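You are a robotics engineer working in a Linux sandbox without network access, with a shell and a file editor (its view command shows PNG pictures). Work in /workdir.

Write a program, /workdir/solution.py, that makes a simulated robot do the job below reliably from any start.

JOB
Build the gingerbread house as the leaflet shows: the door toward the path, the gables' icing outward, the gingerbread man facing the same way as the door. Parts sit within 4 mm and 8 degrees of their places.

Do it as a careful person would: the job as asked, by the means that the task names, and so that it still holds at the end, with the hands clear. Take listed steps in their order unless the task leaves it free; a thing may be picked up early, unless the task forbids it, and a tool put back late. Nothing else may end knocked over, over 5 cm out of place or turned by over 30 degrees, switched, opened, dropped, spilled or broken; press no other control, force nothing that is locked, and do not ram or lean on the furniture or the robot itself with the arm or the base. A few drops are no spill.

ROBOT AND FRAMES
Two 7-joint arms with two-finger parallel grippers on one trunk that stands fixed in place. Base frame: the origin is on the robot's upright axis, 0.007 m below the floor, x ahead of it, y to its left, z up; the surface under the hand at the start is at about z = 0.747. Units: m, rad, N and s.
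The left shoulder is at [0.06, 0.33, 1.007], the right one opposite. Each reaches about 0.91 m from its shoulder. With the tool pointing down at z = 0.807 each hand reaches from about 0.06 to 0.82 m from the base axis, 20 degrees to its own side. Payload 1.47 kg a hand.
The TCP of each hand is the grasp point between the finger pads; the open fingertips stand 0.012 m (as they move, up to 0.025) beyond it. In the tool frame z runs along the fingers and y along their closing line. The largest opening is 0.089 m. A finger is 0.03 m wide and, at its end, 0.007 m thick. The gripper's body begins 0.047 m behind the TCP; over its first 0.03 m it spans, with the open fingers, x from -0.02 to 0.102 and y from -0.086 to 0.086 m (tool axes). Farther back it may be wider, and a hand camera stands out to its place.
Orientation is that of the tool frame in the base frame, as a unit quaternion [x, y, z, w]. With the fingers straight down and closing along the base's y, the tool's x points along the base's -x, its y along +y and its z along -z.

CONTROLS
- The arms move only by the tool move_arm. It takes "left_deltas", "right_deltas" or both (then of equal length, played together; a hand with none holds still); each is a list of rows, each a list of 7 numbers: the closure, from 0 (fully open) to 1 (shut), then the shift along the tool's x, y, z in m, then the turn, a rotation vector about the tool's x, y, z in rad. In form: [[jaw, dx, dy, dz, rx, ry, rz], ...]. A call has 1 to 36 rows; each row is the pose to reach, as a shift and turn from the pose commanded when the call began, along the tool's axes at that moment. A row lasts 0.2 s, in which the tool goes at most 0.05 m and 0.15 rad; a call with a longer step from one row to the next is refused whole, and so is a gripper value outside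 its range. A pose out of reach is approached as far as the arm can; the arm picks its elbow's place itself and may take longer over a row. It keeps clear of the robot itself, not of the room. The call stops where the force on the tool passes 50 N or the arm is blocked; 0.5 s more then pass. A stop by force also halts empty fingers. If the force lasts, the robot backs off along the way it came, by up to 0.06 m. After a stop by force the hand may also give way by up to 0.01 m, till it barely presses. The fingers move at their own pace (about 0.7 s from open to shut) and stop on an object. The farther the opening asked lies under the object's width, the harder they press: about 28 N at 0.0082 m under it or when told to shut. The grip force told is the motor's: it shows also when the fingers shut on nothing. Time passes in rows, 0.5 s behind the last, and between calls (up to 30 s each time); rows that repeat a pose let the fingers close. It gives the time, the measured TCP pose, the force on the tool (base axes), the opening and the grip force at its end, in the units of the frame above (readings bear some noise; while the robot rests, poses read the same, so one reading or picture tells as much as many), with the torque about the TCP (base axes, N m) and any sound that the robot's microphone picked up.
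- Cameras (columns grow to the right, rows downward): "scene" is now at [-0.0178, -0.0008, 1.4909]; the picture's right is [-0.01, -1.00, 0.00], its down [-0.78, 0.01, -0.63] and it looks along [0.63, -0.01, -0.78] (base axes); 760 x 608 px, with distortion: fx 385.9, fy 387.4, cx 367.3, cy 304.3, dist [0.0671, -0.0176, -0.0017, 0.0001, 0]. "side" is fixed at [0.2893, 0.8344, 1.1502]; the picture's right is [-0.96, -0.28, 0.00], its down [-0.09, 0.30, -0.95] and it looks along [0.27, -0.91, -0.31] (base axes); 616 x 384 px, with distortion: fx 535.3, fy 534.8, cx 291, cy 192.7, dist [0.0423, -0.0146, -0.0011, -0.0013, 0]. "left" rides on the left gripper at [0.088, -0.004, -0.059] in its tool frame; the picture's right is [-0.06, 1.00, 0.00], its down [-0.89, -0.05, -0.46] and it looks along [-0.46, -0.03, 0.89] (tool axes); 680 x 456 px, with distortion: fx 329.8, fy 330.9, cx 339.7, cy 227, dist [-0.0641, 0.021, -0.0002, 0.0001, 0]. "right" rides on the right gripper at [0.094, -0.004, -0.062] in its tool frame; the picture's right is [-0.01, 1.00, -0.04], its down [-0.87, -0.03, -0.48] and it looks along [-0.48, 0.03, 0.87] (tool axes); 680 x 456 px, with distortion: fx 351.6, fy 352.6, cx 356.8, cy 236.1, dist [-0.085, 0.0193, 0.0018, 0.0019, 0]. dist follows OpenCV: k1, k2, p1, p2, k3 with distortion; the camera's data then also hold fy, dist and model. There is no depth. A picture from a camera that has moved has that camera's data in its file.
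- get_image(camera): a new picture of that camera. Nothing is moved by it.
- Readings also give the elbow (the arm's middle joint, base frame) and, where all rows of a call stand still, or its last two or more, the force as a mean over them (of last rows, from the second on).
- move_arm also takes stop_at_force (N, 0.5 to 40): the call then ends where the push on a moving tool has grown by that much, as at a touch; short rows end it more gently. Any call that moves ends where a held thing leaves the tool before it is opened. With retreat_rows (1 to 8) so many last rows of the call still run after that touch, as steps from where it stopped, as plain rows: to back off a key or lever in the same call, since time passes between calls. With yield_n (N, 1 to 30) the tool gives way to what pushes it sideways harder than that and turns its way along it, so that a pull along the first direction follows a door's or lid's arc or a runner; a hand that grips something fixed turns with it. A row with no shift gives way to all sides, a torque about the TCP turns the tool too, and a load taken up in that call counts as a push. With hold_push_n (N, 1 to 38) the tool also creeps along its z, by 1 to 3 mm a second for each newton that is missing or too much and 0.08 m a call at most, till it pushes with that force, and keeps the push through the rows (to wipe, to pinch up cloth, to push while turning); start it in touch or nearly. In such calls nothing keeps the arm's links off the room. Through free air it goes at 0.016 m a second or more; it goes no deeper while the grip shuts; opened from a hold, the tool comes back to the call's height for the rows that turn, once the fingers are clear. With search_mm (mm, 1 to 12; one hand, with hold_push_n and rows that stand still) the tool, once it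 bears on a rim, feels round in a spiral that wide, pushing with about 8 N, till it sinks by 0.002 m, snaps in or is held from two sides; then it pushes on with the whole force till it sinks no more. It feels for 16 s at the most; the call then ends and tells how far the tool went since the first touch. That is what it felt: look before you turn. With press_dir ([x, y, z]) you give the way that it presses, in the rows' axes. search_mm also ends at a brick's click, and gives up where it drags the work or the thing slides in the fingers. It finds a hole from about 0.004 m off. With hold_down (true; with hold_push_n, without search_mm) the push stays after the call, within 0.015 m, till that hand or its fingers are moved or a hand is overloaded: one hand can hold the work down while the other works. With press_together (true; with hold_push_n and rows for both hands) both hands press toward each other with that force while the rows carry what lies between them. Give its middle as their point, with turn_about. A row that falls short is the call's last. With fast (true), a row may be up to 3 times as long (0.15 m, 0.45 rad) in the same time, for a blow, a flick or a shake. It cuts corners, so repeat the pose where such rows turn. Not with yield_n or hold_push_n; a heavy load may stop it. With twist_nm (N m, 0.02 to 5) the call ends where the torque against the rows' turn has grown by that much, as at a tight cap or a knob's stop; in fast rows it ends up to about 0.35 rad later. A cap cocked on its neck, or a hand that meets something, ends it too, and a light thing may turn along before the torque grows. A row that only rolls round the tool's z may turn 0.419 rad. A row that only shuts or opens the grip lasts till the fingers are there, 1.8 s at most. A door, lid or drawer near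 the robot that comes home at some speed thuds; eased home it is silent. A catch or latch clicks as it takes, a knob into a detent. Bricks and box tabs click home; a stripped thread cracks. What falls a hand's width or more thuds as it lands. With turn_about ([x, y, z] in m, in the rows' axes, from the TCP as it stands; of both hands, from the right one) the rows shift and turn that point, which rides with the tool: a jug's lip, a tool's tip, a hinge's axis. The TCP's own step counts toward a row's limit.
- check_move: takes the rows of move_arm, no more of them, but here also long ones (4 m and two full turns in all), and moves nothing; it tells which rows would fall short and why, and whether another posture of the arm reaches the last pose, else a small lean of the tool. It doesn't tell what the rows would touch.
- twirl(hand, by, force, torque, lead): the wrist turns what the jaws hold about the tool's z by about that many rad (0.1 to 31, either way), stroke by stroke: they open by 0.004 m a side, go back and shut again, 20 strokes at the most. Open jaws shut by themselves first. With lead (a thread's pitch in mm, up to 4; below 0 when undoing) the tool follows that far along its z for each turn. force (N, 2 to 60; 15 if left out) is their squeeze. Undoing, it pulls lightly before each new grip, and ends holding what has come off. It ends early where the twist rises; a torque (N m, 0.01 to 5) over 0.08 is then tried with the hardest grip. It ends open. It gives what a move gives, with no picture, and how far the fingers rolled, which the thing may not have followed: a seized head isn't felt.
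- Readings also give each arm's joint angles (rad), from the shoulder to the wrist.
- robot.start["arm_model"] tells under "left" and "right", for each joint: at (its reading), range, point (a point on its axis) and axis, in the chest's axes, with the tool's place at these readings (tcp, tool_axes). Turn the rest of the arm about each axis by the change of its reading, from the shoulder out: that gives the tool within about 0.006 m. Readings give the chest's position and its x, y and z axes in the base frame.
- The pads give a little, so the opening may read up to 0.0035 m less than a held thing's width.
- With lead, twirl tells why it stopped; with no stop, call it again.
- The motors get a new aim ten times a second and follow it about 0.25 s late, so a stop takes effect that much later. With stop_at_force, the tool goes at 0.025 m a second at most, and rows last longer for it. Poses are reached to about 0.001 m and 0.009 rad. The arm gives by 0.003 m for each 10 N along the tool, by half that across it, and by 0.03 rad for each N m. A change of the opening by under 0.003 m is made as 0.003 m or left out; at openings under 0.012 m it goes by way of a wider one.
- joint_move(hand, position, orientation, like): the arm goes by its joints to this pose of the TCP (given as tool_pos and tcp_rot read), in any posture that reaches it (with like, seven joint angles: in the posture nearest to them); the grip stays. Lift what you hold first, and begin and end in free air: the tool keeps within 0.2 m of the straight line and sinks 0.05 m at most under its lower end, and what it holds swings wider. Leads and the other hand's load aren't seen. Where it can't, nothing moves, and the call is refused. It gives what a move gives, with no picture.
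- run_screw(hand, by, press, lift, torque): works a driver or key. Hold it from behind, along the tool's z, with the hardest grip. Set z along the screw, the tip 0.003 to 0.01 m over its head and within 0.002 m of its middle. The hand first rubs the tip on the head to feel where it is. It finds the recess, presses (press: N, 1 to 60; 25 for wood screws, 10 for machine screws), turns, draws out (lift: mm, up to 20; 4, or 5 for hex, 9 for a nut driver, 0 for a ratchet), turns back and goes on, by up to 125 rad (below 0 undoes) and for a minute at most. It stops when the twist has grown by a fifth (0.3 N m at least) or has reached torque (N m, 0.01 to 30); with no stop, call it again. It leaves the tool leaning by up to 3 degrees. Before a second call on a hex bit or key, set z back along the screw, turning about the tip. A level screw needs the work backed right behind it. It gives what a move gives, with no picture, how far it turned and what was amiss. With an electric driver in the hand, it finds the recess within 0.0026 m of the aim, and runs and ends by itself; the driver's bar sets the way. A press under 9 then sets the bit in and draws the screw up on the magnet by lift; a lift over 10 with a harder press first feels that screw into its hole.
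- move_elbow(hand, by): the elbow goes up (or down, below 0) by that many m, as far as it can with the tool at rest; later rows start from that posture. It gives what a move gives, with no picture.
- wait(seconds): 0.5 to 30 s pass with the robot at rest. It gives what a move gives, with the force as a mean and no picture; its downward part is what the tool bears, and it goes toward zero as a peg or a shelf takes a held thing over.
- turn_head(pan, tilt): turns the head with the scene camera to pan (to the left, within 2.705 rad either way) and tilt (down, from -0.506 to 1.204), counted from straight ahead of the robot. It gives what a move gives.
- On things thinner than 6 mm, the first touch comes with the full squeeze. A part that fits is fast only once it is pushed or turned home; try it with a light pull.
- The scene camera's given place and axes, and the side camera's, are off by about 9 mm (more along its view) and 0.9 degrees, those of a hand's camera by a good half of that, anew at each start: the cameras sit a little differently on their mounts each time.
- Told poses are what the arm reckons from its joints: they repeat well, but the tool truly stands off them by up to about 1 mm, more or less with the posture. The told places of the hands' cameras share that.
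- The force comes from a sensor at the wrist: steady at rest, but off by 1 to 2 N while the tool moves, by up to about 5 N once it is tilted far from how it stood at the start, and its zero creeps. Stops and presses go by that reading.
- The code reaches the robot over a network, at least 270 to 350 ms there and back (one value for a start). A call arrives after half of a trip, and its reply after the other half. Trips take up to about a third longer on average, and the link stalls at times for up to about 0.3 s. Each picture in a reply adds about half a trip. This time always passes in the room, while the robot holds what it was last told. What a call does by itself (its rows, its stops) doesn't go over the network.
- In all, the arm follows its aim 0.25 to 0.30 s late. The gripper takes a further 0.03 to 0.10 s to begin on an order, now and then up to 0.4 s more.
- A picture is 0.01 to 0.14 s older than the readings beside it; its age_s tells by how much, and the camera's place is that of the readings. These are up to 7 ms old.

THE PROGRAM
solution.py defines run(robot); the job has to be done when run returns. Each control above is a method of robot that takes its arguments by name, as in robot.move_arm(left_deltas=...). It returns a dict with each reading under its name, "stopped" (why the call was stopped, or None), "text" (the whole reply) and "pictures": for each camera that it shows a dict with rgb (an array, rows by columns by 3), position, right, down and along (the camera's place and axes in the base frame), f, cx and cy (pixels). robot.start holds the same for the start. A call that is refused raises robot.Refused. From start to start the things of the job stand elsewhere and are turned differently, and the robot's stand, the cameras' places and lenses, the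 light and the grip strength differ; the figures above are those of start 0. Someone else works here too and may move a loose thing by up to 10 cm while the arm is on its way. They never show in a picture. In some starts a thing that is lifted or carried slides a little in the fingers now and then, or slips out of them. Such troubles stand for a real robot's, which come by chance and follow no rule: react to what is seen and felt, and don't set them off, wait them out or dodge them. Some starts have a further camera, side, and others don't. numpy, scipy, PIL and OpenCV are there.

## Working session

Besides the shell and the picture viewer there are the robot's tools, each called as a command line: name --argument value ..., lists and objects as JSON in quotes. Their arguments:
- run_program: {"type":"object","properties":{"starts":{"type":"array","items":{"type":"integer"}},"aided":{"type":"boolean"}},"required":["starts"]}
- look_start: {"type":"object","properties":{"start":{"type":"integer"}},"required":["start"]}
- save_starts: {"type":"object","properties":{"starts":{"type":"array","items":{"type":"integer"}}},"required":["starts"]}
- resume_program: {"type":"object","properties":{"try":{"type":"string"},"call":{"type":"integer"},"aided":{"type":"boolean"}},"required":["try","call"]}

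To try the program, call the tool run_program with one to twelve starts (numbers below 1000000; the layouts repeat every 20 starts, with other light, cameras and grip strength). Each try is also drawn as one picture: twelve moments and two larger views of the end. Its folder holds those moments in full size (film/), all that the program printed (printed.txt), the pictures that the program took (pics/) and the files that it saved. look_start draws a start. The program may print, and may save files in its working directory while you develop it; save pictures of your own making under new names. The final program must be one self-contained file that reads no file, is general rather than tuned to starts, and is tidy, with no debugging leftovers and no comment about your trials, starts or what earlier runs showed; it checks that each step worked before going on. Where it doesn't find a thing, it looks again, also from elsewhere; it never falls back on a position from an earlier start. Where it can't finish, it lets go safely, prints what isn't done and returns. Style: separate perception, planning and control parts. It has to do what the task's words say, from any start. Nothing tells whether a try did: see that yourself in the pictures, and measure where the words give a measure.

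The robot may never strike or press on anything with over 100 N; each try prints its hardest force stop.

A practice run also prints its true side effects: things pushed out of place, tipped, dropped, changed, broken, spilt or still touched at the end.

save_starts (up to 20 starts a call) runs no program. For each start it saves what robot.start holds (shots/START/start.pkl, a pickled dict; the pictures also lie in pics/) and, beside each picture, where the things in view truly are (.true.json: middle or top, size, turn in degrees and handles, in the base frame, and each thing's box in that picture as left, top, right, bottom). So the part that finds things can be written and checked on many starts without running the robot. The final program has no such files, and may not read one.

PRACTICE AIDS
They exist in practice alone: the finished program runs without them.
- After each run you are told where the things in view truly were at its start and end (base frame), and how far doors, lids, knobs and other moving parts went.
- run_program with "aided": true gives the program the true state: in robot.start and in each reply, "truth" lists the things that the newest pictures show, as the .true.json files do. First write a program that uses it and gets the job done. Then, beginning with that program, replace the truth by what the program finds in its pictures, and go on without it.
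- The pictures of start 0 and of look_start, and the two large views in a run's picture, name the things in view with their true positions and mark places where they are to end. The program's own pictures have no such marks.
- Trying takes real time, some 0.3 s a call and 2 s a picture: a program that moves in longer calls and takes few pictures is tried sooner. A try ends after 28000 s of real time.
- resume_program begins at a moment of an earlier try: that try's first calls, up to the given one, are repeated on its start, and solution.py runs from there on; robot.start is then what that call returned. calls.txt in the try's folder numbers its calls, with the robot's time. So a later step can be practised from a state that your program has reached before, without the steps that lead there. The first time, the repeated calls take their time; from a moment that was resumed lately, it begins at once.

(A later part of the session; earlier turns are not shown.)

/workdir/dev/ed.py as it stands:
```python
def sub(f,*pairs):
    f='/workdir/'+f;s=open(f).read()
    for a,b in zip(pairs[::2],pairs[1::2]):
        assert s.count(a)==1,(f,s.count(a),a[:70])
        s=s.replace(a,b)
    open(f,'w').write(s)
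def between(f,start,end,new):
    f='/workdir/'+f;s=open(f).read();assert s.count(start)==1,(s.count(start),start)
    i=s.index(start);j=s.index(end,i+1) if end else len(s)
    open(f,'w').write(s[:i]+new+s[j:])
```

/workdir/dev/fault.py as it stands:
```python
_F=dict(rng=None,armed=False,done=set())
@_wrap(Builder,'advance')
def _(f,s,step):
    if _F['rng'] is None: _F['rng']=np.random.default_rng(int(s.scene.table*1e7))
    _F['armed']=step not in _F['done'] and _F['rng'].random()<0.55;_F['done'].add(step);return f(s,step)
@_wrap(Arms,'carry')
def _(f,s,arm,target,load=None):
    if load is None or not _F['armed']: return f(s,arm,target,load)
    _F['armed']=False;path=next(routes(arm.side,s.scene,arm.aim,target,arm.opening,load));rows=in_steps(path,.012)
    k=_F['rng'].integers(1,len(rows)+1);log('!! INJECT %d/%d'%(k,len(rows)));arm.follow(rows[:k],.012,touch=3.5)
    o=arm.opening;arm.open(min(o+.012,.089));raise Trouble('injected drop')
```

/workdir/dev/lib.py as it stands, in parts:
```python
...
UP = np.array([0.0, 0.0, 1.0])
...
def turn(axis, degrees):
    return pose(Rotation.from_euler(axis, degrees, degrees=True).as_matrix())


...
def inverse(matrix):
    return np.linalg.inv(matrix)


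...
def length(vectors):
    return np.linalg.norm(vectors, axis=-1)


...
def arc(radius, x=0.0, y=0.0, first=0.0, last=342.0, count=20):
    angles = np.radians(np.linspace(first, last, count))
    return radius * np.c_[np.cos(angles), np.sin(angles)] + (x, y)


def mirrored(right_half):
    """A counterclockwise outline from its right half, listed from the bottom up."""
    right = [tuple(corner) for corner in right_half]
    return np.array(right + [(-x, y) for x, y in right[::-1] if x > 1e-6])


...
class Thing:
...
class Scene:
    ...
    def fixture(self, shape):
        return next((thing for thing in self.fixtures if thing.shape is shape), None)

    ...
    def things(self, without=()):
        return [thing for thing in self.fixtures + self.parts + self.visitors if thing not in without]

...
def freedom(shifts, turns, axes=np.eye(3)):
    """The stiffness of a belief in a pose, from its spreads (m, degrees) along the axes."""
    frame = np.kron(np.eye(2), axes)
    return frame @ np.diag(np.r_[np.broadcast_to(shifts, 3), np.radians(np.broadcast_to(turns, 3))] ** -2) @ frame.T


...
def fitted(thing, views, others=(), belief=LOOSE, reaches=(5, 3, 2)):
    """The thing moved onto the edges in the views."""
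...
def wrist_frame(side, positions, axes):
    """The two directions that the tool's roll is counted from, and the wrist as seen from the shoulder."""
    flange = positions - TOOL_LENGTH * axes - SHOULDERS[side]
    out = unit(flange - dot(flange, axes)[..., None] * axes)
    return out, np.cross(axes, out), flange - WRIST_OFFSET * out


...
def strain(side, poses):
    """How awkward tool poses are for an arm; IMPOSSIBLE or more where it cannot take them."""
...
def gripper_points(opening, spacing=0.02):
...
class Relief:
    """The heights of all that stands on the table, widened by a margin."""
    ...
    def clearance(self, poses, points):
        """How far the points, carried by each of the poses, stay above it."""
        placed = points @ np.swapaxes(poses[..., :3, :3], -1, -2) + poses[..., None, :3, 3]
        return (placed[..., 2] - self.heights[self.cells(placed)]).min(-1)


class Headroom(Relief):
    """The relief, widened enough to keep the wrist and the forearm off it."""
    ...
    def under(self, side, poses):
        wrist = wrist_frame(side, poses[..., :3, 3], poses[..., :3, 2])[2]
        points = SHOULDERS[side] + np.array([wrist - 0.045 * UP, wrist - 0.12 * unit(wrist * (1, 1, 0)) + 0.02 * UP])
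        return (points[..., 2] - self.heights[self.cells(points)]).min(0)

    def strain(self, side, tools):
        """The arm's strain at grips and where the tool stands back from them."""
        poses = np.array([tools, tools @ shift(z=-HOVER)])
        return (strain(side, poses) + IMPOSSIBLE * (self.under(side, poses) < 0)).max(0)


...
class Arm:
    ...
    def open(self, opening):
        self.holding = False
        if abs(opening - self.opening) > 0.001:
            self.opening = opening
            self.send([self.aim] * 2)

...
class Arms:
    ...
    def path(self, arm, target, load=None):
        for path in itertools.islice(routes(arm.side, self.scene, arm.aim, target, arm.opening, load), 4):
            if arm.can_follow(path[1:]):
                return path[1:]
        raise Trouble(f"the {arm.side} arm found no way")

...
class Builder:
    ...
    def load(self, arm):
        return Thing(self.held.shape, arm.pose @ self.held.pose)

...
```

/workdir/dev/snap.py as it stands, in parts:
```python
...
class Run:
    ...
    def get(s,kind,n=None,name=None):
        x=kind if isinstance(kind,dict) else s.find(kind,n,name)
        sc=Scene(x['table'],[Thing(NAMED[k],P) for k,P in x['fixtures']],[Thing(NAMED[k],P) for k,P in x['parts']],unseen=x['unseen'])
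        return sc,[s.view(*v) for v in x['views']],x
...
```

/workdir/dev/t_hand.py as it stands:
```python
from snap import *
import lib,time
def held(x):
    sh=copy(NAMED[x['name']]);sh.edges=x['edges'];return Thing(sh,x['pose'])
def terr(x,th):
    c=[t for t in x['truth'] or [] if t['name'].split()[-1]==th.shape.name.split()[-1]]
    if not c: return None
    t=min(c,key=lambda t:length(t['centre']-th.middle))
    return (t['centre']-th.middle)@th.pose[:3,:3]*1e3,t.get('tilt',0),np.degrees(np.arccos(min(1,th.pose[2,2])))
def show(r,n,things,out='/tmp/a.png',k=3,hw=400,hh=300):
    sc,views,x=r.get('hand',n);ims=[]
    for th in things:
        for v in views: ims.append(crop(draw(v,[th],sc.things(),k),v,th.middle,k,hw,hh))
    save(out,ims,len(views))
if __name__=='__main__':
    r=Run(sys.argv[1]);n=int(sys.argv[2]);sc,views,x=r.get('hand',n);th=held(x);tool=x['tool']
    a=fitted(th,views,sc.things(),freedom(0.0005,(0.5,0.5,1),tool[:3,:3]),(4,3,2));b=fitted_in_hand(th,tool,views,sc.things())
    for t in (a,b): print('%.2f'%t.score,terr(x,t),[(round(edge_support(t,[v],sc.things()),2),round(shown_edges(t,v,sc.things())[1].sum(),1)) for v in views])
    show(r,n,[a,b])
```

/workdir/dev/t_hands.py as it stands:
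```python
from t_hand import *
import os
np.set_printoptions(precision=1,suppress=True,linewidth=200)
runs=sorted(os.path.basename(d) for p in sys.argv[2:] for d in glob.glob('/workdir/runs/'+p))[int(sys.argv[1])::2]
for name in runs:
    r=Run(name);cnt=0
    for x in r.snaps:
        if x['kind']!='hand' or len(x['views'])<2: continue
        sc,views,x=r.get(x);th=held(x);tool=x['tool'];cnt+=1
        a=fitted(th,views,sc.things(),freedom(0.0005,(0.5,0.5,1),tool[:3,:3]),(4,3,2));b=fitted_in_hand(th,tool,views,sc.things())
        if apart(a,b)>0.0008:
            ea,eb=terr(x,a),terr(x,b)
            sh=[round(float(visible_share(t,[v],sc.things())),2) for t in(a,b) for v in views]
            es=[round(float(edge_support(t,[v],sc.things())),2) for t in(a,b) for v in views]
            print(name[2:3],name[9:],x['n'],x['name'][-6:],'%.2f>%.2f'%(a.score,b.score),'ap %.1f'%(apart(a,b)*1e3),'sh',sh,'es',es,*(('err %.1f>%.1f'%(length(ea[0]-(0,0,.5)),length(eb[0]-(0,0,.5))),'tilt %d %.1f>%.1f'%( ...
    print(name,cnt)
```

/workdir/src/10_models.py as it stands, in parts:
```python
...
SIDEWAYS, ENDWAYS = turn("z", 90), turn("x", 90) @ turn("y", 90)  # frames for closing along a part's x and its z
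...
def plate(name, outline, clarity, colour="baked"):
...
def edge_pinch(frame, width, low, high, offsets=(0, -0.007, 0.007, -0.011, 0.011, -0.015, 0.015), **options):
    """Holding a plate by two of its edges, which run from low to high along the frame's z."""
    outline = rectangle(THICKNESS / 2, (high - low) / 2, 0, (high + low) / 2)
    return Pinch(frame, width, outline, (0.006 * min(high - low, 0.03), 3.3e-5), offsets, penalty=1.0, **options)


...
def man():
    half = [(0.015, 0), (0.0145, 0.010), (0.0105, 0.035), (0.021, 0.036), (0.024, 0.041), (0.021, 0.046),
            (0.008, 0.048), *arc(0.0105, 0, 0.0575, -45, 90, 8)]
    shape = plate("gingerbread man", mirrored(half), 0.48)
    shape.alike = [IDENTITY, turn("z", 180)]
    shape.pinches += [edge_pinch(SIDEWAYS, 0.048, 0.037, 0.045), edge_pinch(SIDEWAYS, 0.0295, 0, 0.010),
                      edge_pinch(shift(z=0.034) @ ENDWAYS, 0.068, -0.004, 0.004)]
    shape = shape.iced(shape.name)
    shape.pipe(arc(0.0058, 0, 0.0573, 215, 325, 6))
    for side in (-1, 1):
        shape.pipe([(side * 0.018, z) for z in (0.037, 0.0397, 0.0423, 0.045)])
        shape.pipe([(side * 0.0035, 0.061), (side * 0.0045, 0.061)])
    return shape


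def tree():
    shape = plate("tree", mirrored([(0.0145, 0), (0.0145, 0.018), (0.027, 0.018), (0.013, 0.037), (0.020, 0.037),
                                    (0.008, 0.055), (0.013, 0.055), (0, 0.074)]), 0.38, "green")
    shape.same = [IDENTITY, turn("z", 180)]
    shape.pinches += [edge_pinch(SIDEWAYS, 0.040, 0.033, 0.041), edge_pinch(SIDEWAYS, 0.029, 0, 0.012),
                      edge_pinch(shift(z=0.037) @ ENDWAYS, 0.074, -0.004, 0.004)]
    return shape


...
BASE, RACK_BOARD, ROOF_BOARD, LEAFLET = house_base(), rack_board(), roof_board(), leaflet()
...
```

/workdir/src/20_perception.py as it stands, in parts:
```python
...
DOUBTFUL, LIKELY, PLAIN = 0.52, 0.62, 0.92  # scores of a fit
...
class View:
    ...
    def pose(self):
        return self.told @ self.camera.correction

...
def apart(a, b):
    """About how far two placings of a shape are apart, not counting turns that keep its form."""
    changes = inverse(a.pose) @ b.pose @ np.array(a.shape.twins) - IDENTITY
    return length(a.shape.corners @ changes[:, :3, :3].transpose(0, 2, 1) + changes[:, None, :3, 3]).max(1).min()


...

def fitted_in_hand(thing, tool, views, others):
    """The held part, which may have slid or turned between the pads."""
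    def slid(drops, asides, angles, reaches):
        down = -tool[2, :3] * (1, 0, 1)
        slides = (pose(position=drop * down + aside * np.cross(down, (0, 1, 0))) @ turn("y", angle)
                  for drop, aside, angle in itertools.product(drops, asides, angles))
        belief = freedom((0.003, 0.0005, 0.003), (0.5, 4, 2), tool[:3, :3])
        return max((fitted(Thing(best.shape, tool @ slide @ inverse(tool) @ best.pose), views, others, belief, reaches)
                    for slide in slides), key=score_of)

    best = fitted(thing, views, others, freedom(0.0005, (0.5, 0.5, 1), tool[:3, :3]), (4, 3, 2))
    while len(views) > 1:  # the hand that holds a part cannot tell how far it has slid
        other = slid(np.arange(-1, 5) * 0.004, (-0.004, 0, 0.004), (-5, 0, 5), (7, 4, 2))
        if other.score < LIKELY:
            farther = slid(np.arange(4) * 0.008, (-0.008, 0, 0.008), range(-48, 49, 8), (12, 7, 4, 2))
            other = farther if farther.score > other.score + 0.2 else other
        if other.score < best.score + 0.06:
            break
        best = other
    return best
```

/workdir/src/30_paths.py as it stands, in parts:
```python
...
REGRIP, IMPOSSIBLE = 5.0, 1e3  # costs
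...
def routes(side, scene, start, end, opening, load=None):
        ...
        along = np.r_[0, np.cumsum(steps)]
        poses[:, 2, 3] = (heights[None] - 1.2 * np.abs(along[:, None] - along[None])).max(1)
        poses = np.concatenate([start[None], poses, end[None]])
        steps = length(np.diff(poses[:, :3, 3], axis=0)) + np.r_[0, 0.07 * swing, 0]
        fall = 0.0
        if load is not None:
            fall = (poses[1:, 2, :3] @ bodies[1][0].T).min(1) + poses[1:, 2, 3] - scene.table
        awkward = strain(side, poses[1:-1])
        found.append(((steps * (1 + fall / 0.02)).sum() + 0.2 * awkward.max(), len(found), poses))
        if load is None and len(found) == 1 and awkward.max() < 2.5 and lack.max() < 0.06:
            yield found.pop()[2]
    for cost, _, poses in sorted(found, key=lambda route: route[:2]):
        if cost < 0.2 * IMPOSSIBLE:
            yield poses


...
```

View /tmp/a.png

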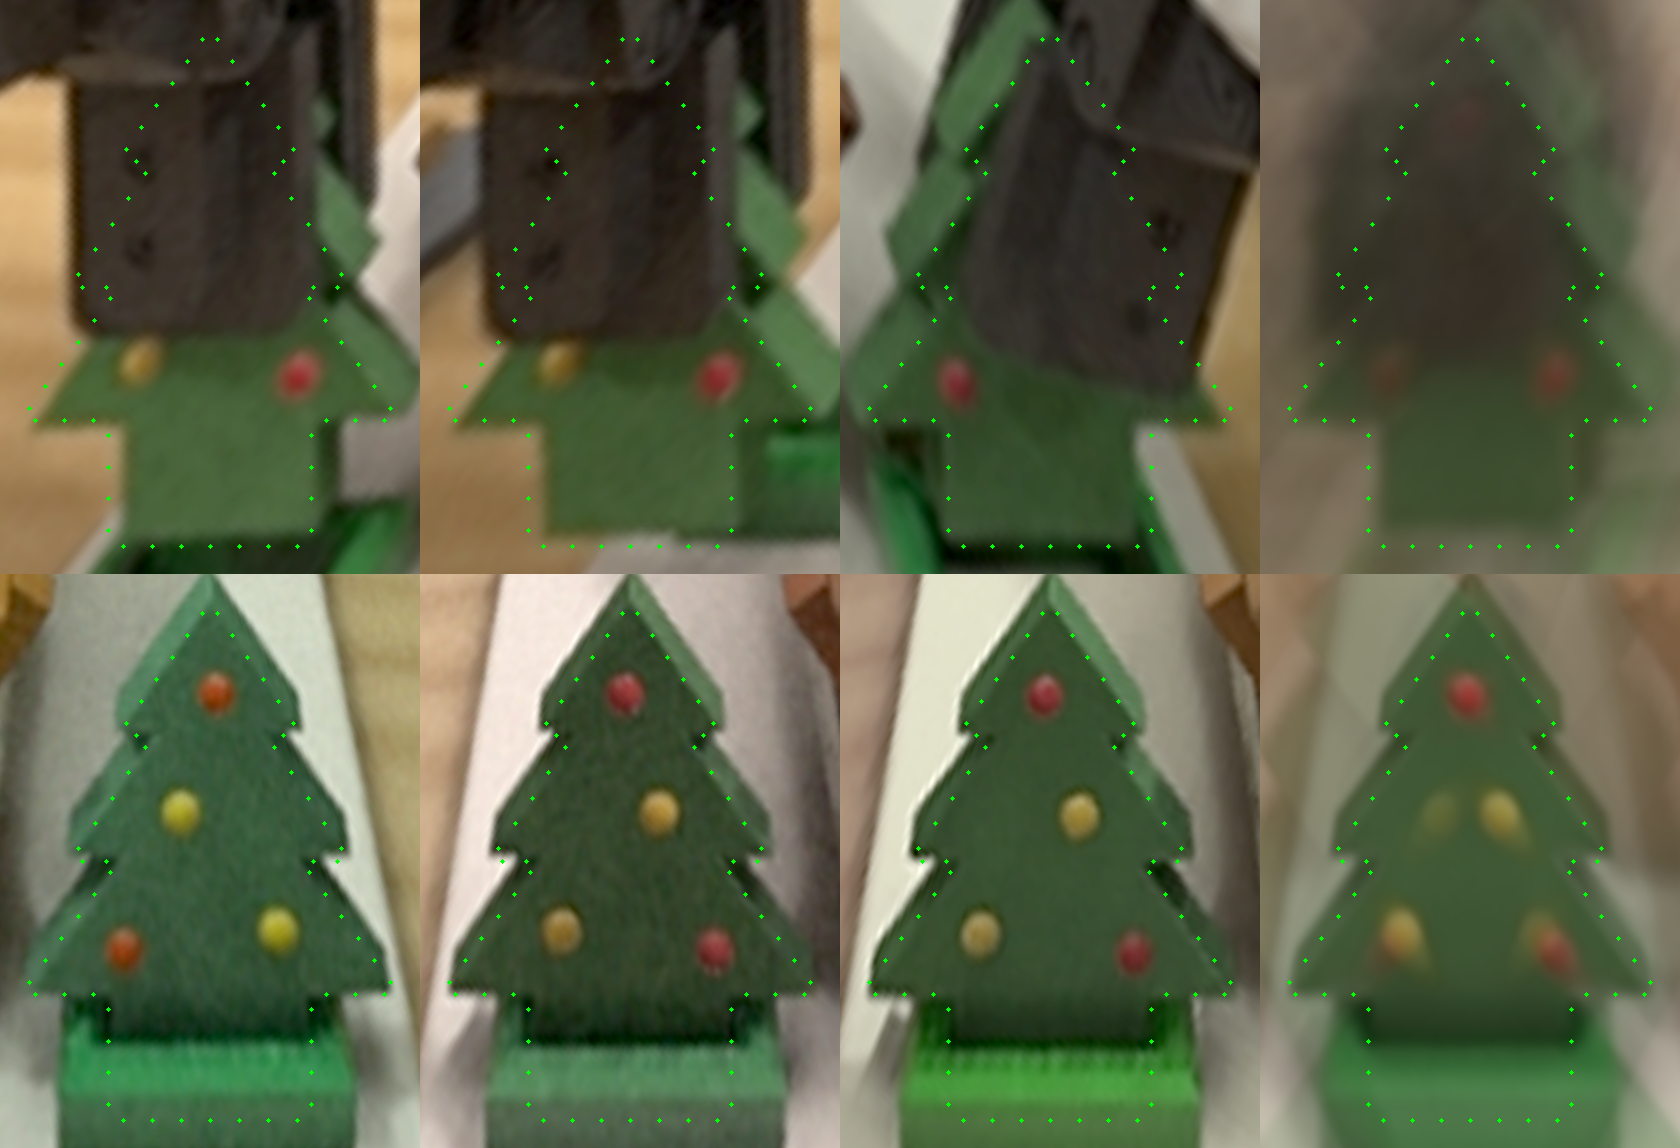

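```bash
cd /workdir/dev; cat > opt_outline.py <<'E'
from t_hand import *
import os
which=sys.argv[1]
def mk_man(p):
    a,b,c,d,e,f,g,h,i=p
    return plate('m',mirrored([(0,.022),(.003,0),(a,0),(b,.004),(c,.011),(d,.035),(e,f),(g,.041),(e,h),(.008,i),*arc(0.0105,0,0.0575,-45,90,8)]),.48)
def mk_tree(p):
    a,b,c,d,e,f,g,h,i,j=p
    return plate('t',mirrored([(a,0),(b,.006),(b,c),(d,c),(e,f),(g,f),(h,i),(j,i),(0,.074)]),.38,'green')
name,mk,p={'man':('gingerbread man',mk_man,[.013,.014,.0141,.0105,.021,.036,.024,.046,.048]),'tree':('tree',mk_tree,[.0135,.0142,.018,.027,.013,.037,.020,.008,.055,.013])}[which]
S=[]
for d in sorted(glob.glob('/workdir/runs/030*')+glob.glob('/workdir/runs/027*')):
    r=Run(os.path.basename(d));seen=set()
    for x in r.snaps:
        if x['kind'] in('hand','refit') and x['name']==name and len(x['views'])==2 and x['kind'] not in seen:
            seen.add(x['kind']);sc,views,x=r.get(x);S.append([x['pose'],views,[t for t in sc.things() if t.shape.name!=name and length(t.middle-x['pose'][:3,3])<.2]])
    del r
def ev(p,upd=False):
    sh=mk(p);tot=0
    for s in S:
        t=fitted(Thing(sh,s[0]),s[1],s[2],freedom(.0007,.5),(4,2));tot+=t.score
    return tot/len(S)
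best=ev(p);print(len(S),best)
for step in(.0006,.0003):
    for k in range(len(p)):
        for sg in(-1,1):
            ok=False
            while 1:
                q=list(p);q[k]+=sg*step;v=ev(q)
                if v<=best+.001: break
                best,p,ok=v,q,True
            if ok: break
    print(step,best,np.round(p,4).tolist(),flush=True)
E
(OMP_NUM_THREADS=1 python3 opt_outline.py man > /tmp/h0 2>&1 &  OMP_NUM_THREADS=1 python3 opt_outline.py tree > /tmp/h1 2>&1; wait); cat /tmp/h0 /tmp/h1; python3 - <<'E'
import json,glob
for t in json.load(open(glob.glob('/workdir/shots/3/pics/*scene.true.json')[0]))['things']: print(t['name'],t['size'])
E
```

```text
35 0.7148349998680948
0.0006 0.7576570350771489 [0.013, 0.014, 0.0135, 0.0105, 0.0198, 0.036, 0.0246, 0.0448, 0.048]
0.0003 0.7606151142276191 [0.0133, 0.014, 0.0135, 0.0105, 0.0198, 0.036, 0.0246, 0.0448, 0.048]
36 0.9887871137139912
0.0006 1.0369370903013657 [0.0117, 0.0136, 0.018, 0.0264, 0.0118, 0.037, 0.02, 0.0074, 0.0544, 0.013]
0.0003 1.0731980182295553 [0.0117, 0.0136, 0.0171, 0.0264, 0.0118, 0.0367, 0.02, 0.0071, 0.0544, 0.013]
house base [0.25, 0.2, 0.024]
door gable [0.14, 0.008, 0.105]
window gable [0.14, 0.008, 0.105]
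side wall [0.088, 0.008, 0.068]
roof panel [0.071, 0.124, 0.027]
side wall [0.088, 0.008, 0.068]
roof panel [0.071, 0.124, 0.027]
gingerbread chimney [0.033, 0.027, 0.041]
gingerbread tree [0.054, 0.008, 0.074]
gingerbread man [0.048, 0.008, 0.068]
peppermint stick [0.012, 0.012, 0.055]
peppermint stick [0.012, 0.012, 0.055]
gingerbread board [0.15, 0.27, 0.02]
roof board [0.19, 0.29, 0.023]
gingerbread leaflet [0.42, 0.193, 0.265]
```

```bash
cd /workdir/dev; python3 - <<'E'
from ed import *
sub('src/10_models.py','''    half = [(0.015, 0), (0.0145, 0.010), (0.0105, 0.035), (0.021, 0.036), (0.024, 0.041), (0.021, 0.046),
            (0.008, 0.048), *arc(0.0105, 0, 0.0575, -45, 90, 8)]''','''    half = [(0, 0.022), (0.003, 0), (0.013, 0), (0.014, 0.004), (0.0138, 0.011), (0.0105, 0.035), (0.0203, 0.036),
            (0.024, 0.0405), (0.0203, 0.0455), (0.008, 0.048), *arc(0.0105, 0, 0.0575, -45, 90, 8)]''',
'edge_pinch(SIDEWAYS, 0.0295, 0, 0.010)','edge_pinch(SIDEWAYS, 0.028, 0.002, 0.012)',
'''mirrored([(0.0145, 0), (0.0145, 0.018), (0.027, 0.018), (0.013, 0.037), (0.020, 0.037),
                                    (0.008, 0.055), (0.013, 0.055), (0, 0.074)]), 0.38, "green")''',
'''mirrored([(0.0125, 0), (0.014, 0.005), (0.014, 0.0177), (0.027, 0.0177), (0.0123, 0.037),
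                                    (0.020, 0.037), (0.0073, 0.0545), (0.013, 0.0545), (0, 0.074)]), 0.38, "green")''',
'edge_pinch(SIDEWAYS, 0.029, 0, 0.012)','edge_pinch(SIDEWAYS, 0.028, 0.002, 0.014)')
between('src/20_perception.py','def fitted_in_hand',None,'''def fitted_in_hand(thing, tool, views, others):
    """The held part, which may have slid or turned between the pads."""
    def merit(other):
        """A farther slide has to fit all the better."""
        return other.score / (1.04 + min(0.33, 70 * apart(other, best)))

    def slid(drops, asides, angles, reaches):
        down = -tool[2, :3] * (1, 0, 1)
        slides = (pose(position=drop * down + aside * np.cross(down, (0, 1, 0))) @ turn("y", angle)
                  for drop, aside, angle in itertools.product(drops, asides, angles))
        belief = freedom((0.003, 0.0005, 0.003), (0.5, 4, 2), tool[:3, :3])
        return max((fitted(Thing(best.shape, tool @ slide @ inverse(tool) @ best.pose), views, others, belief, reaches)
                    for slide in slides), key=merit)

    best = fitted(thing, views, others, freedom(0.0005, (0.5, 0.5, 1), tool[:3, :3]), (4, 3, 2))
    while len(views) > 1:  # the hand that holds a part cannot tell how far it has slid
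        other = slid(np.arange(-1, 5) * 0.004, (-0.004, 0, 0.004), (-5, 0, 5), (7, 4, 2))
        if other.score < LIKELY:
            farther = slid(np.arange(4) * 0.008, (-0.008, 0, 0.008), range(-48, 49, 8), (12, 7, 4, 2))
            other = farther if farther.score > other.score + 0.2 else other
        if merit(other) <= best.score:
            break
        best = other
    return best
''')
E
cd ..; python3 build.py dev/trace.py; awk '$1>=391 && $1<=430' runs/030_start39/log.txt | cut -c1-200; cd dev; (OMP_NUM_THREADS=1 python3 t_hands.py 0 '027*' '030*' > /tmp/h0 2>&1 &  OMP_NUM_THREADS=1 python3 t_hands.py 1 '027*' '030*' > /tmp/h1 2>&1; wait); cat /tmp/h0 /tmp/h1 | head -5
```

```text
391 888 lower 2.7 err [ 1.2 -0.1 2.7][-0.3 -0.1 -0.1] q[ 0.4 1. 0.1 0.9 -0. 1.3 0.7]
397 902 TROUBLE the left arm found no way
397 902 TROUBLE the left arm found no way
397 902 TROUBLE the left arm found no way
397 902 TROUBLE the left arm found no way
397 902 TROUBLE the left arm found no way
397 902 TROUBLE the left arm found no way
397 902 base True 1.11 [ 0.3 -0. -0. ][-0. -0. 0.1]
397 902 refit tree 1 1.18 [-0.2 0.2 -0. ][ 0. -0.1 -0.2] T-me [ 0.9 -0.1 0.4] tilt 0/0.1
397 902 refit side wall 1 0.99 [ 0.2 -0.3 0. ][ 0. 0.1 -0.1] T-me [ 0.6 -0.7 1.1] tilt 0/0.5
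397 902 refit roof panel 1 1.09 [-0.2 0.3 -0.1][ 0.2 -0.1 -0.1] T-me [-0.4 -0.4 0.3] tilt 35/34.9
397 902 ===== 9 peppermint stick
397 902 TROUBLE the left arm found no way
399 919 !! None [] OOR
399 919 TROUBLE the left arm was held up
400 921 !! None [] OOR
400 921 TROUBLE the left arm was held up
401 922 !! None [] OOR
401 922 TROUBLE the left arm was held up
402 923 !! None [] OOR
402 923 TROUBLE the left arm was held up
403 925 !! None [] OOR
403 925 TROUBLE the left arm was held up
404 926 !! None [] OOR
404 926 TROUBLE the left arm was held up
405 927 !! None [] OOR
405 927 TROUBLE the left arm was held up
406 929 !! None [] OOR
406 929 TROUBLE the left arm was held up
407 930 !! None [] OOR
407 930 TROUBLE the left arm was held up
408 931 !! None [] OOR
408 931 TROUBLE the left arm was held up
409 932 !! None [] OOR
409 932 TROUBLE the left arm was held up
410 933 !! None [] OOR
410 933 TROUBLE the left arm was held up
411 934 !! None [] OOR
411 934 TROUBLE the left arm was held up
412 936 !! None [] OOR
412 936 TROUBLE the left arm was held up
413 937 !! None [] OOR
413 937 TROUBLE the left arm was held up
414 938 !! None [] OOR
414 938 TROUBLE the left arm was held up
415 939 !! None [] OOR
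415 939 TROUBLE the left arm was held up
416 940 !! None [] OOR
416 940 TROUBLE the left arm was held up
417 942 !! None [] OOR
417 942 TROUBLE the left arm was held up
418 946 untwist left q[ 0.4 1. 0.3 0.5 -0.2 1.8 0.8] > [-0.6 -0.6 -0. 2.3 -0. 1.5 -1.8]
419 946 plan right peppermint stick w12 pen0.0 cost 0.0 tilt 0>0 from [ 489.9 -358.2 779.5] 56s q[-0.6 -0.6 -0. 2.3 -0. 1.5 -1.8]
423 953 refit peppermint stick 1 0.69 [-0.2 0.2 -0. ][-0. 0.1 0. ] T-me [0.1 0. 0.5] tilt 0/0.3
425 956 refit peppermint stick 1 0.78 [-0. 0. -0.][-0. 0.2 -0. ] T-me [0.2 0. 0.5] tilt 0/0.1
427 962 close True 0.0115 13.7
7 0 335 ad man 0.83>0.97 ap 1.4 sh [0.15, 0.15, 0.15, 0.15] es [0.42, 0.34, 0.49, 0.4] err 0.8>1.4 tilt 0 0.1>1.1
7 0 373 tree 0.90>1.49 ap 7.5 sh [0.17, 0.29, 0.18, 0.29] es [0.52, 0.21, 0.67, 0.46] err 5.4>1.1 tilt 4 0.2>4.5
027_start0 22
7 3 527  stick 0.58>0.64 ap 0.8 sh [0.12, 0.05, 0.12, 0.05] es [0.48, 0.23, 0.49, 0.28] err 1.4>1.4 tilt 0 0.2>1.4
027_start3 22
```

```bash
cd /workdir/dev; cat /tmp/h0 /tmp/h1 | awk '$0~/ap/ {for(i=1;i<=NF;i++) if($i=="ap" && $(i+1)>2.4) print}' | sed 's/sh .* err/err/'; cat > t1.py <<'E'
from snap import *
np.set_printoptions(precision=3,suppress=True,linewidth=200)
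r=Run('030_start39');sc,_,x=r.get('plan',397)
rep=[c for c in r.rec if c[0]==396][0][3]
P=pose(Rotation.from_quat(rep['left_tcp_rot']).as_matrix(),rep['left_tool_pos']);print(P,rep['left_joint angles'],strain('left',P),length(wrist_frame('left',P[:3,3],P[:3,2])[2]))
print(Relief(sc,.012).clearance(P,gripper_points(.02)),Headroom(sc).under('left',P))
for dz in(.02,.04,.06,.08,.1): print(dz,length(wrist_frame('left',P[:3,3]+dz*UP,P[:3,2])[2]))
for c in r.rec:
    if 397<c[0]<403: print(c[0],c[3]['left_tool_pos'],c[3]['left_tcp_rot'],c[3]['left_joint angles'])
print(sc.fixture(BASE).pose)
E
python3 t1.py
```

```text
7 0 373 tree 0.90>1.49 ap 7.5 err 5.4>1.1 tilt 4 0.2>4.5
7 6 108  gable 0.26>1.16 ap 17.3 err 17.5>1.6 tilt 0 0.2>0.7
7 6 433 ad man 0.54>0.89 ap 4.2 err 0.8>2.5 tilt 0 0.2>1.2
7 2 110  gable 0.61>1.16 ap 3.0 err 3.2>0.4 tilt 0 0.8>0.6
7 9 207 e wall 0.52>0.97 ap 11.2 err 10.8>0.5 tilt 0 0.1>0.4
7 9 387 tree 0.52>1.30 ap 26.3 err 25.6>1.4 tilt 1 0.2>0.9
0 30 142  gable 0.18>1.12 ap 34.2 err 23.3>0.3 tilt 8 0.2>8.3
0 34 356 ad man 0.52>0.78 ap 2.7 err 0.8>2.5 tilt 0 0.1>1.5
[[ 0.961  0.256 -0.099  0.672]
 [ 0.255 -0.967 -0.025  0.017]
 [-0.103 -0.001 -0.995  0.878]
 [ 0.     0.     0.     1.   ]] [0.408, 1.056, 0.117, 0.672, -0.035, 1.496, 0.735] 1002.127212273617 0.6429164427169416
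0.02623643388378305 0.2209161031800333
0.02 0.6470377510766281
0.04 0.6517466969054583
0.06 0.6570306434938165
0.08 0.6628758385508926
0.1 0.6692675748680045
398 [0.671, 0.0169, 0.9192] [0.99, 0.131, -0.046, 0.009] [0.29, 1.239, 1.054, 0.36, -0.904, 1.768, 0.88]
399 [0.6688, 0.0176, 0.9389] [0.991, 0.131, -0.04, 0.011] [0.284, 1.201, 1.033, 0.375, -0.874, 1.777, 0.885]
400 [0.6665, 0.0193, 0.948] [0.99, 0.132, -0.039, 0.011] [0.265, 1.141, 0.895, 0.447, -0.728, 1.744, 0.887]
401 [0.666, 0.019, 0.9521] [0.991, 0.131, -0.04, 0.011] [0.291, 1.154, 0.885, 0.393, -0.728, 1.768, 0.871]
402 [0.665, 0.0197, 0.9558] [0.991, 0.131, -0.039, 0.011] [0.293, 1.14, 0.85, 0.4, -0.691, 1.765, 0.867]
[[-0.966  0.26  -0.     0.578]
 [-0.26  -0.966  0.    -0.04 ]
 [-0.     0.     1.     0.754]
 [ 0.     0.     0.     1.   ]]
```

```bash
cd /workdir/dev; python3 - <<'E'
from ed import *
sub('src/30_paths.py','''        found.append(((steps * (1 + fall / 0.02)).sum() + 0.2 * awkward.max(), len(found), poses))
''','''        cost = (steps * (1 + fall / 0.02)).sum() + 0.2 * awkward.max() + (awkward >= IMPOSSIBLE).sum()
        found.append((cost, poses))
''','yield found.pop()[2]','yield found.pop()[1]','''    for cost, _, poses in sorted(found, key=lambda route: route[:2]):
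        if cost < 0.2 * IMPOSSIBLE:
            yield poses
''','''    yield from (poses for _, poses in sorted(found, key=lambda route: route[0]))
''')
E
cd ..; python3 build.py dev/trace.py dev/fault.py; cat dev/t_drops.py; cd dev; (OMP_NUM_THREADS=1 timeout 560 python3 t_drops.py 0 > /tmp/h0 2>&1 &  OMP_NUM_THREADS=1 timeout 560 python3 t_drops.py 1 > /tmp/h1 2>&1; wait); tail -n 30 /tmp/h0 /tmp/h1 | cut -c1-150
```

```text
from drops import *
import time
D=pickle.load(open(f'/workdir/dev/drops{sys.argv[1]}.pkl','rb'));only=list(map(int,sys.argv[2:]));res={}
for i,x in enumerate(D):
    if only and i not in only: continue
    sc=unpack(x);p=sc.parts[-1];up=p.pose[2,:3].copy();h=(p.middle[2]-sc.table)*1e3;loc=carried(inverse(sc.fixture(BASE).pose),p.middle)*1e3;chain=[];t=time.time()
    while len(chain)<7 and sc.house()[x['step']] is None:
        m=next(next_moves(sc,sc.house().index(None)),None)
        if m is None: chain.append('NONE');break
        chain.append('%s%.0f:%.0f'%(m.side[0],m.grip.width*1e3,m.cost));m.part.pose=m.entry[-1]
        if not m.grip.width: chain[-1]='DRAG%.0f'%(length((m.entry[1]-m.entry[0])[:3,3])*1e3);m.part.pose=fall(model(replace(sc,parts=[q for q in sc.parts if q is not m.part]),m.part.shape),shift(z=.002)@m.part.pose,np.random.default_rng(0))
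    res[i]=chain
    print(sys.argv[1],i,p.shape.name.split()[-1],'at %.1f'%x['at'],'up',up.round(1),'h %.0f'%h,loc[:2].round(),*chain,'%.0fs'%(time.time()-t),flush=True)
==> /tmp/h0 <==
0 70 chimney at 0.3 up [-0.  0.  1.] h 28 [234. -96.] r26:0 2s
0 71 chimney at 0.4 up [0. 0. 1.] h 28 [205. -83.] r26:0 2s
0 72 man at 0.4 up [0. 1. 0.] h 4 [ -75. -187.] l48:9 r8:0 5s
0 73 man at 0.3 up [-0.7  0.7  0.1] h 18 [-125. -201.] l68:18 l48:9 r8:0 9s
0 74 man at 0.2 up [ 0. -0.  1.] h 43 [-203. -196.] l8:1 2s
0 75 man at 0.3 up [-1.  0.  0.] h 24 [-115. -169.] l8:7 r8:0 6s
0 76 tree at 0.2 up [-0.9  0.  -0.4] h 19 [ -80. -164.] l8:5 2s
0 77 tree at 0.2 up [-0.  1.  0.] h 23 [-151. -224.] r40:6 3s
0 78 tree at 0.9 up [0. 0. 1.] h 47 [-101.  -61.] l8:0 3s
0 79 tree at 1.0 up [-0.  1. -0.] h 24 [-101.  -16.] l74:14 r40:6 7s
0 80 stick at 0.8 up [-0.9  0.5  0. ] h 6 [ 110. -136.] r12:0 12s
0 81 stick at 0.2 up [0. 0. 1.] h 35 [294. -35.] r12:0 12s
0 82 stick at 0.6 up [ 0. -0.  1.] h 28 [ 111. -122.] r12:0 12s
0 83 stick at 0.2 up [0. 0. 1.] h 35 [278. -44.] r12:0 13s
0 84 stick at 0.8 up [ 0. -0.  1.] h 38 [106. -91.] l12:0 7s
0 85 stick at 0.6 up [0.9 0.4 0. ] h 6 [154. -29.] r12:3 7s
0 86 stick at 0.6 up [-0.2  1.  -0. ] h 6 [168. -94.] l12:4 8s
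0 87 stick at 0.9 up [ 0. -0.  1.] h 38 [ 64. -82.] l12:0 8s
0 88 gable at 0.5 up [ 0. -0.  1.] h 62 [-141.   -2.] r8:0 1s
0 89 gable at 0.1 up [-0.  0.  1.] h 71 [-244.   20.] l8:0 1s
0 90 gable at 0.7 up [ 0.1  1.  -0.2] h 23 [-81. -73.] l80:11 r8:1 4s
0 91 gable at 0.3 up [0.  0.6 0.8] h 55 [-174.  -26.] l8:2 1s
0 92 gable at 0.6 up [-0.  1. -0.] h 14 [-128.   64.] DRAG20 r80:11 l8:1 11s
0 93 gable at 0.6 up [-0.2  1.  -0. ] h 17 [-110.   79.] l80:12 l8:1 3s
0 94 gable at 0.9 up [ 0.  -0.7  0.7] h 61 [-39.  21.] r8:3 1s
0 95 gable at 0.4 up [0.  0.9 0.3] h 27 [-187.  -28.] l80:12 r8:1 4s
0 96 wall at 0.4 up [0. 0. 1.] h 34 [ -28. -138.] r8:0 4s
0 97 wall at 0.8 up [ 0.  1. -0.] h 13 [166. -43.] r8:0 7s
0 98 wall at 0.8 up [ 0.  1. -0.] h 13 [170. -34.] r8:0 7s
0 99 wall at 0.4 up [-0. -1. -0.] h 4 [  23. -176.] r8:0 7s

==> /tmp/h1 <==
1 53 wall at 0.2 up [ 0. -1.  0.] h 14 [-109.  -82.] l8:1 6s
1 54 wall at 0.2 up [-0.1  0.4  0.9] h 41 [-144. -144.] l8:1 3s
1 55 wall at 0.5 up [-0.  1. -0.] h 4 [ -13. -164.] l8:1 5s
1 56 wall at 0.1 up [-0.  1.  0.] h 23 [-215. -112.] r68:15 l8:4 6s
1 57 wall at 0.6 up [ 0. -1.  0.] h 23 [-174.  -70.] r68:15 l8:4 5s
1 58 wall at 0.9 up [ 0. -0.  1.] h 44 [-105.   25.] l8:0 1s
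1 59 wall at 0.4 up [ 0.1  1.  -0. ] h 20 [-149.  -69.] l68:15 r8:6 8s
1 60 panel at 0.6 up [ 0.8 -0.1  0.6] h 57 [100. -32.] r19:2 5s
1 61 panel at 0.3 up [-0. -0.  1.] h 22 [178. -72.] l19:1 6s
1 62 panel at 0.1 up [ 0. -0.  1.] h 22 [230. -92.] l19:1 6s
1 63 panel at 0.8 up [-0.  0. -1.] h 14 [135.  -3.] l19:4 6s
1 64 panel at 0.5 up [-0.2 -0.1  1. ] h 27 [131.  36.] r19:0 3s
1 65 panel at 0.4 up [-0.1 -0.1  1. ] h 23 [137.  40.] r19:0 3s
1 66 panel at 0.4 up [-0.1 -0.1  1. ] h 27 [134.  40.] r19:0 3s
1 67 panel at 0.4 up [-0. -0.  1.] h 24 [149.  37.] r19:0 3s
1 68 chimney at 1.0 up [ 0. -0.  1.] h 135 [-2. 33.] l32:0 3s
1 69 chimney at 0.9 up [ 0.  -1.   0.3] h 18 [151. -14.] r32:3 2s
1 70 chimney at 0.6 up [-1.  -0.  -0.2] h 21 [151. -42.] r26:4 2s
1 71 chimney at 0.8 up [0. 1. 0.] h 21 [196. -35.] r32:2 2s
1 72 man at 0.3 up [0. 0. 1.] h 34 [ -62. -191.] l8:0 1s
1 73 man at 0.8 up [-0.  1.  0.] h 4 [  67. -150.] r48:9 l8:0 5s
1 74 man at 0.7 up [0. 1. 0.] h 4 [  44. -169.] l48:10 r8:0 5s
1 75 man at 0.9 up [ 0.1 -1.   0.2] h 25 [ 68. -36.] l28:14 r48:6 8s
1 76 tree at 1.0 up [ 0. -1.  0.] h 24 [-99. -20.] l74:14 r40:5 7s
1 77 tree at 0.7 up [-0. -1.  0.] h 14 [-92. -82.] l28:12 r40:5 7s
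1 78 tree at 0.8 up [ 0. -1.  0.] h 24 [-107.  -24.] l28:13 r40:5 7s
1 79 tree at 0.4 up [ 0.2 -0.9 -0.3] h 14 [-133. -146.] r40:7 4s
1 80 stick at 0.1 up [ 0.5  0.8 -0. ] h 14 [295.  40.] r12:0 17s
1 81 stick at 0.6 up [ 0. -1. -0.] h 6 [ 132. -105.] r12:0 11s
1 82 stick at 0.7 up [-1.   0.2  0. ] h 6 [  97. -149.] r12:0 13s
```

```bash
grep -h NONE /tmp/h0 /tmp/h1
```

```text
(no output)
```

run_program --starts '[1,18,22,24]' --aided true

```text
start 1: the program ran to its end; ended at 2021 s after 977 calls; force stops 0; side effects: none; picture: runs/031_start1/film.png
truly, at the start (base frame, m): house base middle [0.471, 0.065, 0.761], turned -82.0 degrees; door gable middle [0.449, 0.305, 0.81], turned 103.0 degrees; window gable middle [0.513, 0.319, 0.81], turned 103.0 degrees; side wall middle [0.34, 0.28, 0.792], turned 103.0 degrees; roof panel middle [0.331, -0.193, 0.771], turned 154.0 degrees; side wall middle [0.393, 0.292, 0.792], turned 103.0 degrees; roof panel middle [0.474, -0.176, 0.771], turned -117.0 degrees; gingerbread chimney middle [0.396, -0.293, 0.778], turned -142.0 degrees; gingerbread tree middle [0.298, 0.227, 0.795], turned -77.0 degrees; gingerbread man middle [0.3, 0.296, 0.792], turned -68.0 degrees; peppermint stick middle [0.434, -0.25, 0.785], turned 3.0 degrees; peppermint stick middle [0.516, -0.258, 0.785], turned 113.0 degrees; gingerbread board middle [0.4, 0.294, 0.759], turned -77.0 degrees; roof board middle [0.434, -0.202, 0.76], turned -73.0 degrees; gingerbread leaflet middle [0.74, -0.018, 0.881], turned -86.0 degrees
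truly, at the end (base frame, m): house base middle [0.471, 0.065, 0.761], turned -82.0 degrees; door gable middle [0.451, 0.062, 0.811], turned -82.0 degrees; window gable middle [0.55, 0.076, 0.811], turned 98.0 degrees; side wall middle [0.495, 0.115, 0.793], turned -172.0 degrees; roof panel middle [0.508, 0.032, 0.853], turned -82.0 degrees; side wall middle [0.508, 0.023, 0.793], turned -171.0 degrees; roof panel middle [0.495, 0.107, 0.853], turned -82.0 degrees; gingerbread chimney middle [0.501, 0.069, 0.885], turned -82.0 degrees; gingerbread tree middle [0.427, 0.152, 0.796], turned -81.0 degrees; gingerbread man middle [0.455, -0.031, 0.793], turned -81.0 degrees; peppermint stick middle [0.395, 0.089, 0.786], turned -160.0 degrees; peppermint stick middle [0.405, 0.019, 0.786], turned 169.0 degrees; gingerbread board middle [0.402, 0.292, 0.759], turned -78.0 degrees; red t-shirt middle [0.51, -0.774, 0.78], its own corners (two of the hem, then the upper outer ends) [[0.589, -0.764, 0.75], [0.518, -0.777, 0.75], [0.455, -0.678, 0.75], [0.57, -0.847, 0.75]], the middle of its top edge [0.425, -0.757, 0.754], 21% lying open
door gable: injected drop
side wall: injected drop
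roof panel: injected drop
chimney: injected drop
gingerbread man: injected drop
tree: injected drop
peppermint stick: injected drop
The gingerbread house is built.

start 18: the program ran to its end; ended at 1682 s after 782 calls; force stops 0; side effects: none; picture: runs/031_start18/film.png
truly, at the start (base frame, m): house base middle [0.611, 0.005, 0.761], turned -75.0 degrees; door gable middle [0.653, 0.298, 0.81], turned -71.0 degrees; window gable middle [0.592, 0.277, 0.81], turned -71.0 degrees; side wall middle [0.486, 0.24, 0.792], turned 109.0 degrees; roof panel middle [0.516, -0.263, 0.771], turned 100.0 degrees; side wall middle [0.516, 0.258, 0.792], turned 111.0 degrees; roof panel middle [0.661, -0.249, 0.771], turned 100.0 degrees; gingerbread chimney middle [0.502, -0.351, 0.778], turned -177.0 degrees; gingerbread tree middle [0.422, 0.262, 0.795], turned 109.0 degrees; gingerbread man middle [0.45, 0.183, 0.792], turned 109.0 degrees; peppermint stick middle [0.593, -0.384, 0.785], turned -88.0 degrees; peppermint stick middle [0.648, -0.347, 0.785], turned -30.0 degrees; gingerbread board middle [0.544, 0.26, 0.759], turned -71.0 degrees; roof board middle [0.591, -0.302, 0.76], turned -80.0 degrees
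truly, at the end (base frame, m): house base middle [0.611, 0.006, 0.761], turned -75.0 degrees; door gable middle [0.592, 0.0, 0.811], turned -75.0 degrees; window gable middle [0.687, 0.026, 0.811], turned 105.0 degrees; side wall middle [0.652, -0.031, 0.793], turned -165.0 degrees; roof panel middle [0.63, 0.05, 0.854], turned 105.0 degrees; side wall middle [0.627, 0.058, 0.793], turned -165.0 degrees; roof panel middle [0.65, -0.024, 0.854], turned -75.0 degrees; gingerbread chimney middle [0.641, 0.014, 0.885], turned 105.0 degrees; gingerbread tree middle [0.558, 0.087, 0.796], turned 106.0 degrees; gingerbread man middle [0.605, -0.091, 0.793], turned -75.0 degrees; peppermint stick middle [0.551, -0.048, 0.786], turned -127.0 degrees; peppermint stick middle [0.531, 0.022, 0.786], turned -148.0 degrees
door gable: injected drop
side wall: injected drop
chimney: injected drop
gingerbread man: injected drop
tree: injected drop
peppermint stick: injected drop
The gingerbread house is built.

start 22: the program ran to its end; ended at 943 s after 425 calls; force stops 0; side effects: none; picture: runs/031_start22/film.png
truly, at the start (base frame, m): house base middle [0.646, 0.046, 0.759], turned -101.0 degrees; door gable middle [0.607, 0.282, 0.808], turned 81.0 degrees; window gable middle [0.693, 0.278, 0.808], turned 88.0 degrees; side wall middle [0.516, 0.284, 0.79], turned 88.0 degrees; roof panel middle [0.497, -0.177, 0.769], turned 60.0 degrees; side wall middle [0.57, 0.282, 0.79], turned 88.0 degrees; roof panel middle [0.645, -0.218, 0.769], turned 70.0 degrees; gingerbread chimney middle [0.446, -0.232, 0.776], turned 60.0 degrees; gingerbread tree middle [0.465, 0.328, 0.793], turned 88.0 degrees; gingerbread man middle [0.462, 0.244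, 0.79], turned 88.0 degrees; peppermint stick middle [0.555, -0.246, 0.783], turned -109.0 degrees; peppermint stick middle [0.606, -0.279, 0.783], turned 56.0 degrees; roof board middle [0.566, -0.215, 0.758], turned -112.0 degrees; gingerbread board middle [0.578, 0.282, 0.757], turned -92.0 degrees
truly, at the end (base frame, m): house base middle [0.646, 0.046, 0.759], turned -101.0 degrees; door gable middle [0.627, 0.05, 0.809], turned -101.0 degrees; window gable middle [0.723, 0.031, 0.809], turned 79.0 degrees; side wall middle [0.685, 0.086, 0.791], turned 169.0 degrees; roof panel middle [0.683, 0.078, 0.852], turned 79.0 degrees; side wall middle [0.667, -0.005, 0.791], turned -11.0 degrees; roof panel middle [0.668, 0.003, 0.852], turned -101.0 degrees; gingerbread chimney middle [0.675, 0.041, 0.883], turned 79.0 degrees; gingerbread tree middle [0.465, 0.328, 0.793], turned 88.0 degrees; gingerbread man middle [0.505, 0.054, 0.769], turned -45.0 degrees; peppermint stick middle [0.555, -0.246, 0.783], turned -109.0 degrees; peppermint stick middle [0.606, -0.279, 0.783], turned 56.0 degrees
chimney: injected drop
gingerbread man: injected drop
Stopped: the gingerbread man cannot be gripped where it is.
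Not in place: gingerbread man, tree, peppermint stick, peppermint stick

start 24: the program ran to its end; ended at 1816 s after 886 calls; force stops 0; side effects: none; picture: runs/031_start24/film.png
truly, at the start (base frame, m): house base middle [0.626, -0.066, 0.759], turned -92.0 degrees; door gable middle [0.593, 0.197, 0.808], turned 76.0 degrees; window gable middle [0.656, 0.182, 0.808], turned 77.0 degrees; side wall middle [0.485, 0.224, 0.79], turned 76.0 degrees; roof panel middle [0.469, -0.283, 0.769], turned -93.0 degrees; side wall middle [0.537, 0.211, 0.79], turned 75.0 degrees; roof panel middle [0.617, -0.286, 0.769], turned 83.0 degrees; gingerbread chimney middle [0.429, -0.452, 0.76], turned -162.0 degrees; gingerbread tree middle [0.423, 0.196, 0.793], turned 76.0 degrees; gingerbread man middle [0.443, 0.277, 0.79], turned 76.0 degrees; peppermint stick middle [0.525, -0.392, 0.783], turned 140.0 degrees; peppermint stick middle [0.616, -0.37, 0.783], turned 81.0 degrees; gingerbread board middle [0.545, 0.209, 0.757], turned -104.0 degrees; roof board middle [0.553, -0.323, 0.758], turned -93.0 degrees
truly, at the end (base frame, m): house base middle [0.626, -0.066, 0.759], turned -92.0 degrees; door gable middle [0.606, -0.065, 0.809], turned -92.0 degrees; window gable middle [0.705, -0.068, 0.809], turned 88.0 degrees; side wall middle [0.658, -0.021, 0.791], turned 179.0 degrees; roof panel middle [0.657, -0.028, 0.852], turned -91.0 degrees; side wall middle [0.655, -0.113, 0.791], turned 178.0 degrees; roof panel middle [0.654, -0.105, 0.852], turned -91.0 degrees; gingerbread chimney middle [0.654, -0.066, 0.883], turned -91.0 degrees; gingerbread tree middle [0.599, 0.028, 0.794], turned -92.0 degrees; gingerbread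 man middle [0.593, -0.156, 0.791], turned -93.0 degrees; peppermint stick middle [0.555, -0.027, 0.784], turned -170.0 degrees; peppermint stick middle [0.553, -0.099, 0.784], turned -123.0 degrees; roof board middle [0.553, -0.323, 0.758], turned -93.0 degrees
side wall: the part slipped out of the fingers
roof panel: injected drop
roof panel: injected drop
chimney: injected drop
tree: injected drop
peppermint stick: injected drop
peppermint stick: injected drop
The gingerbread house is built.
```

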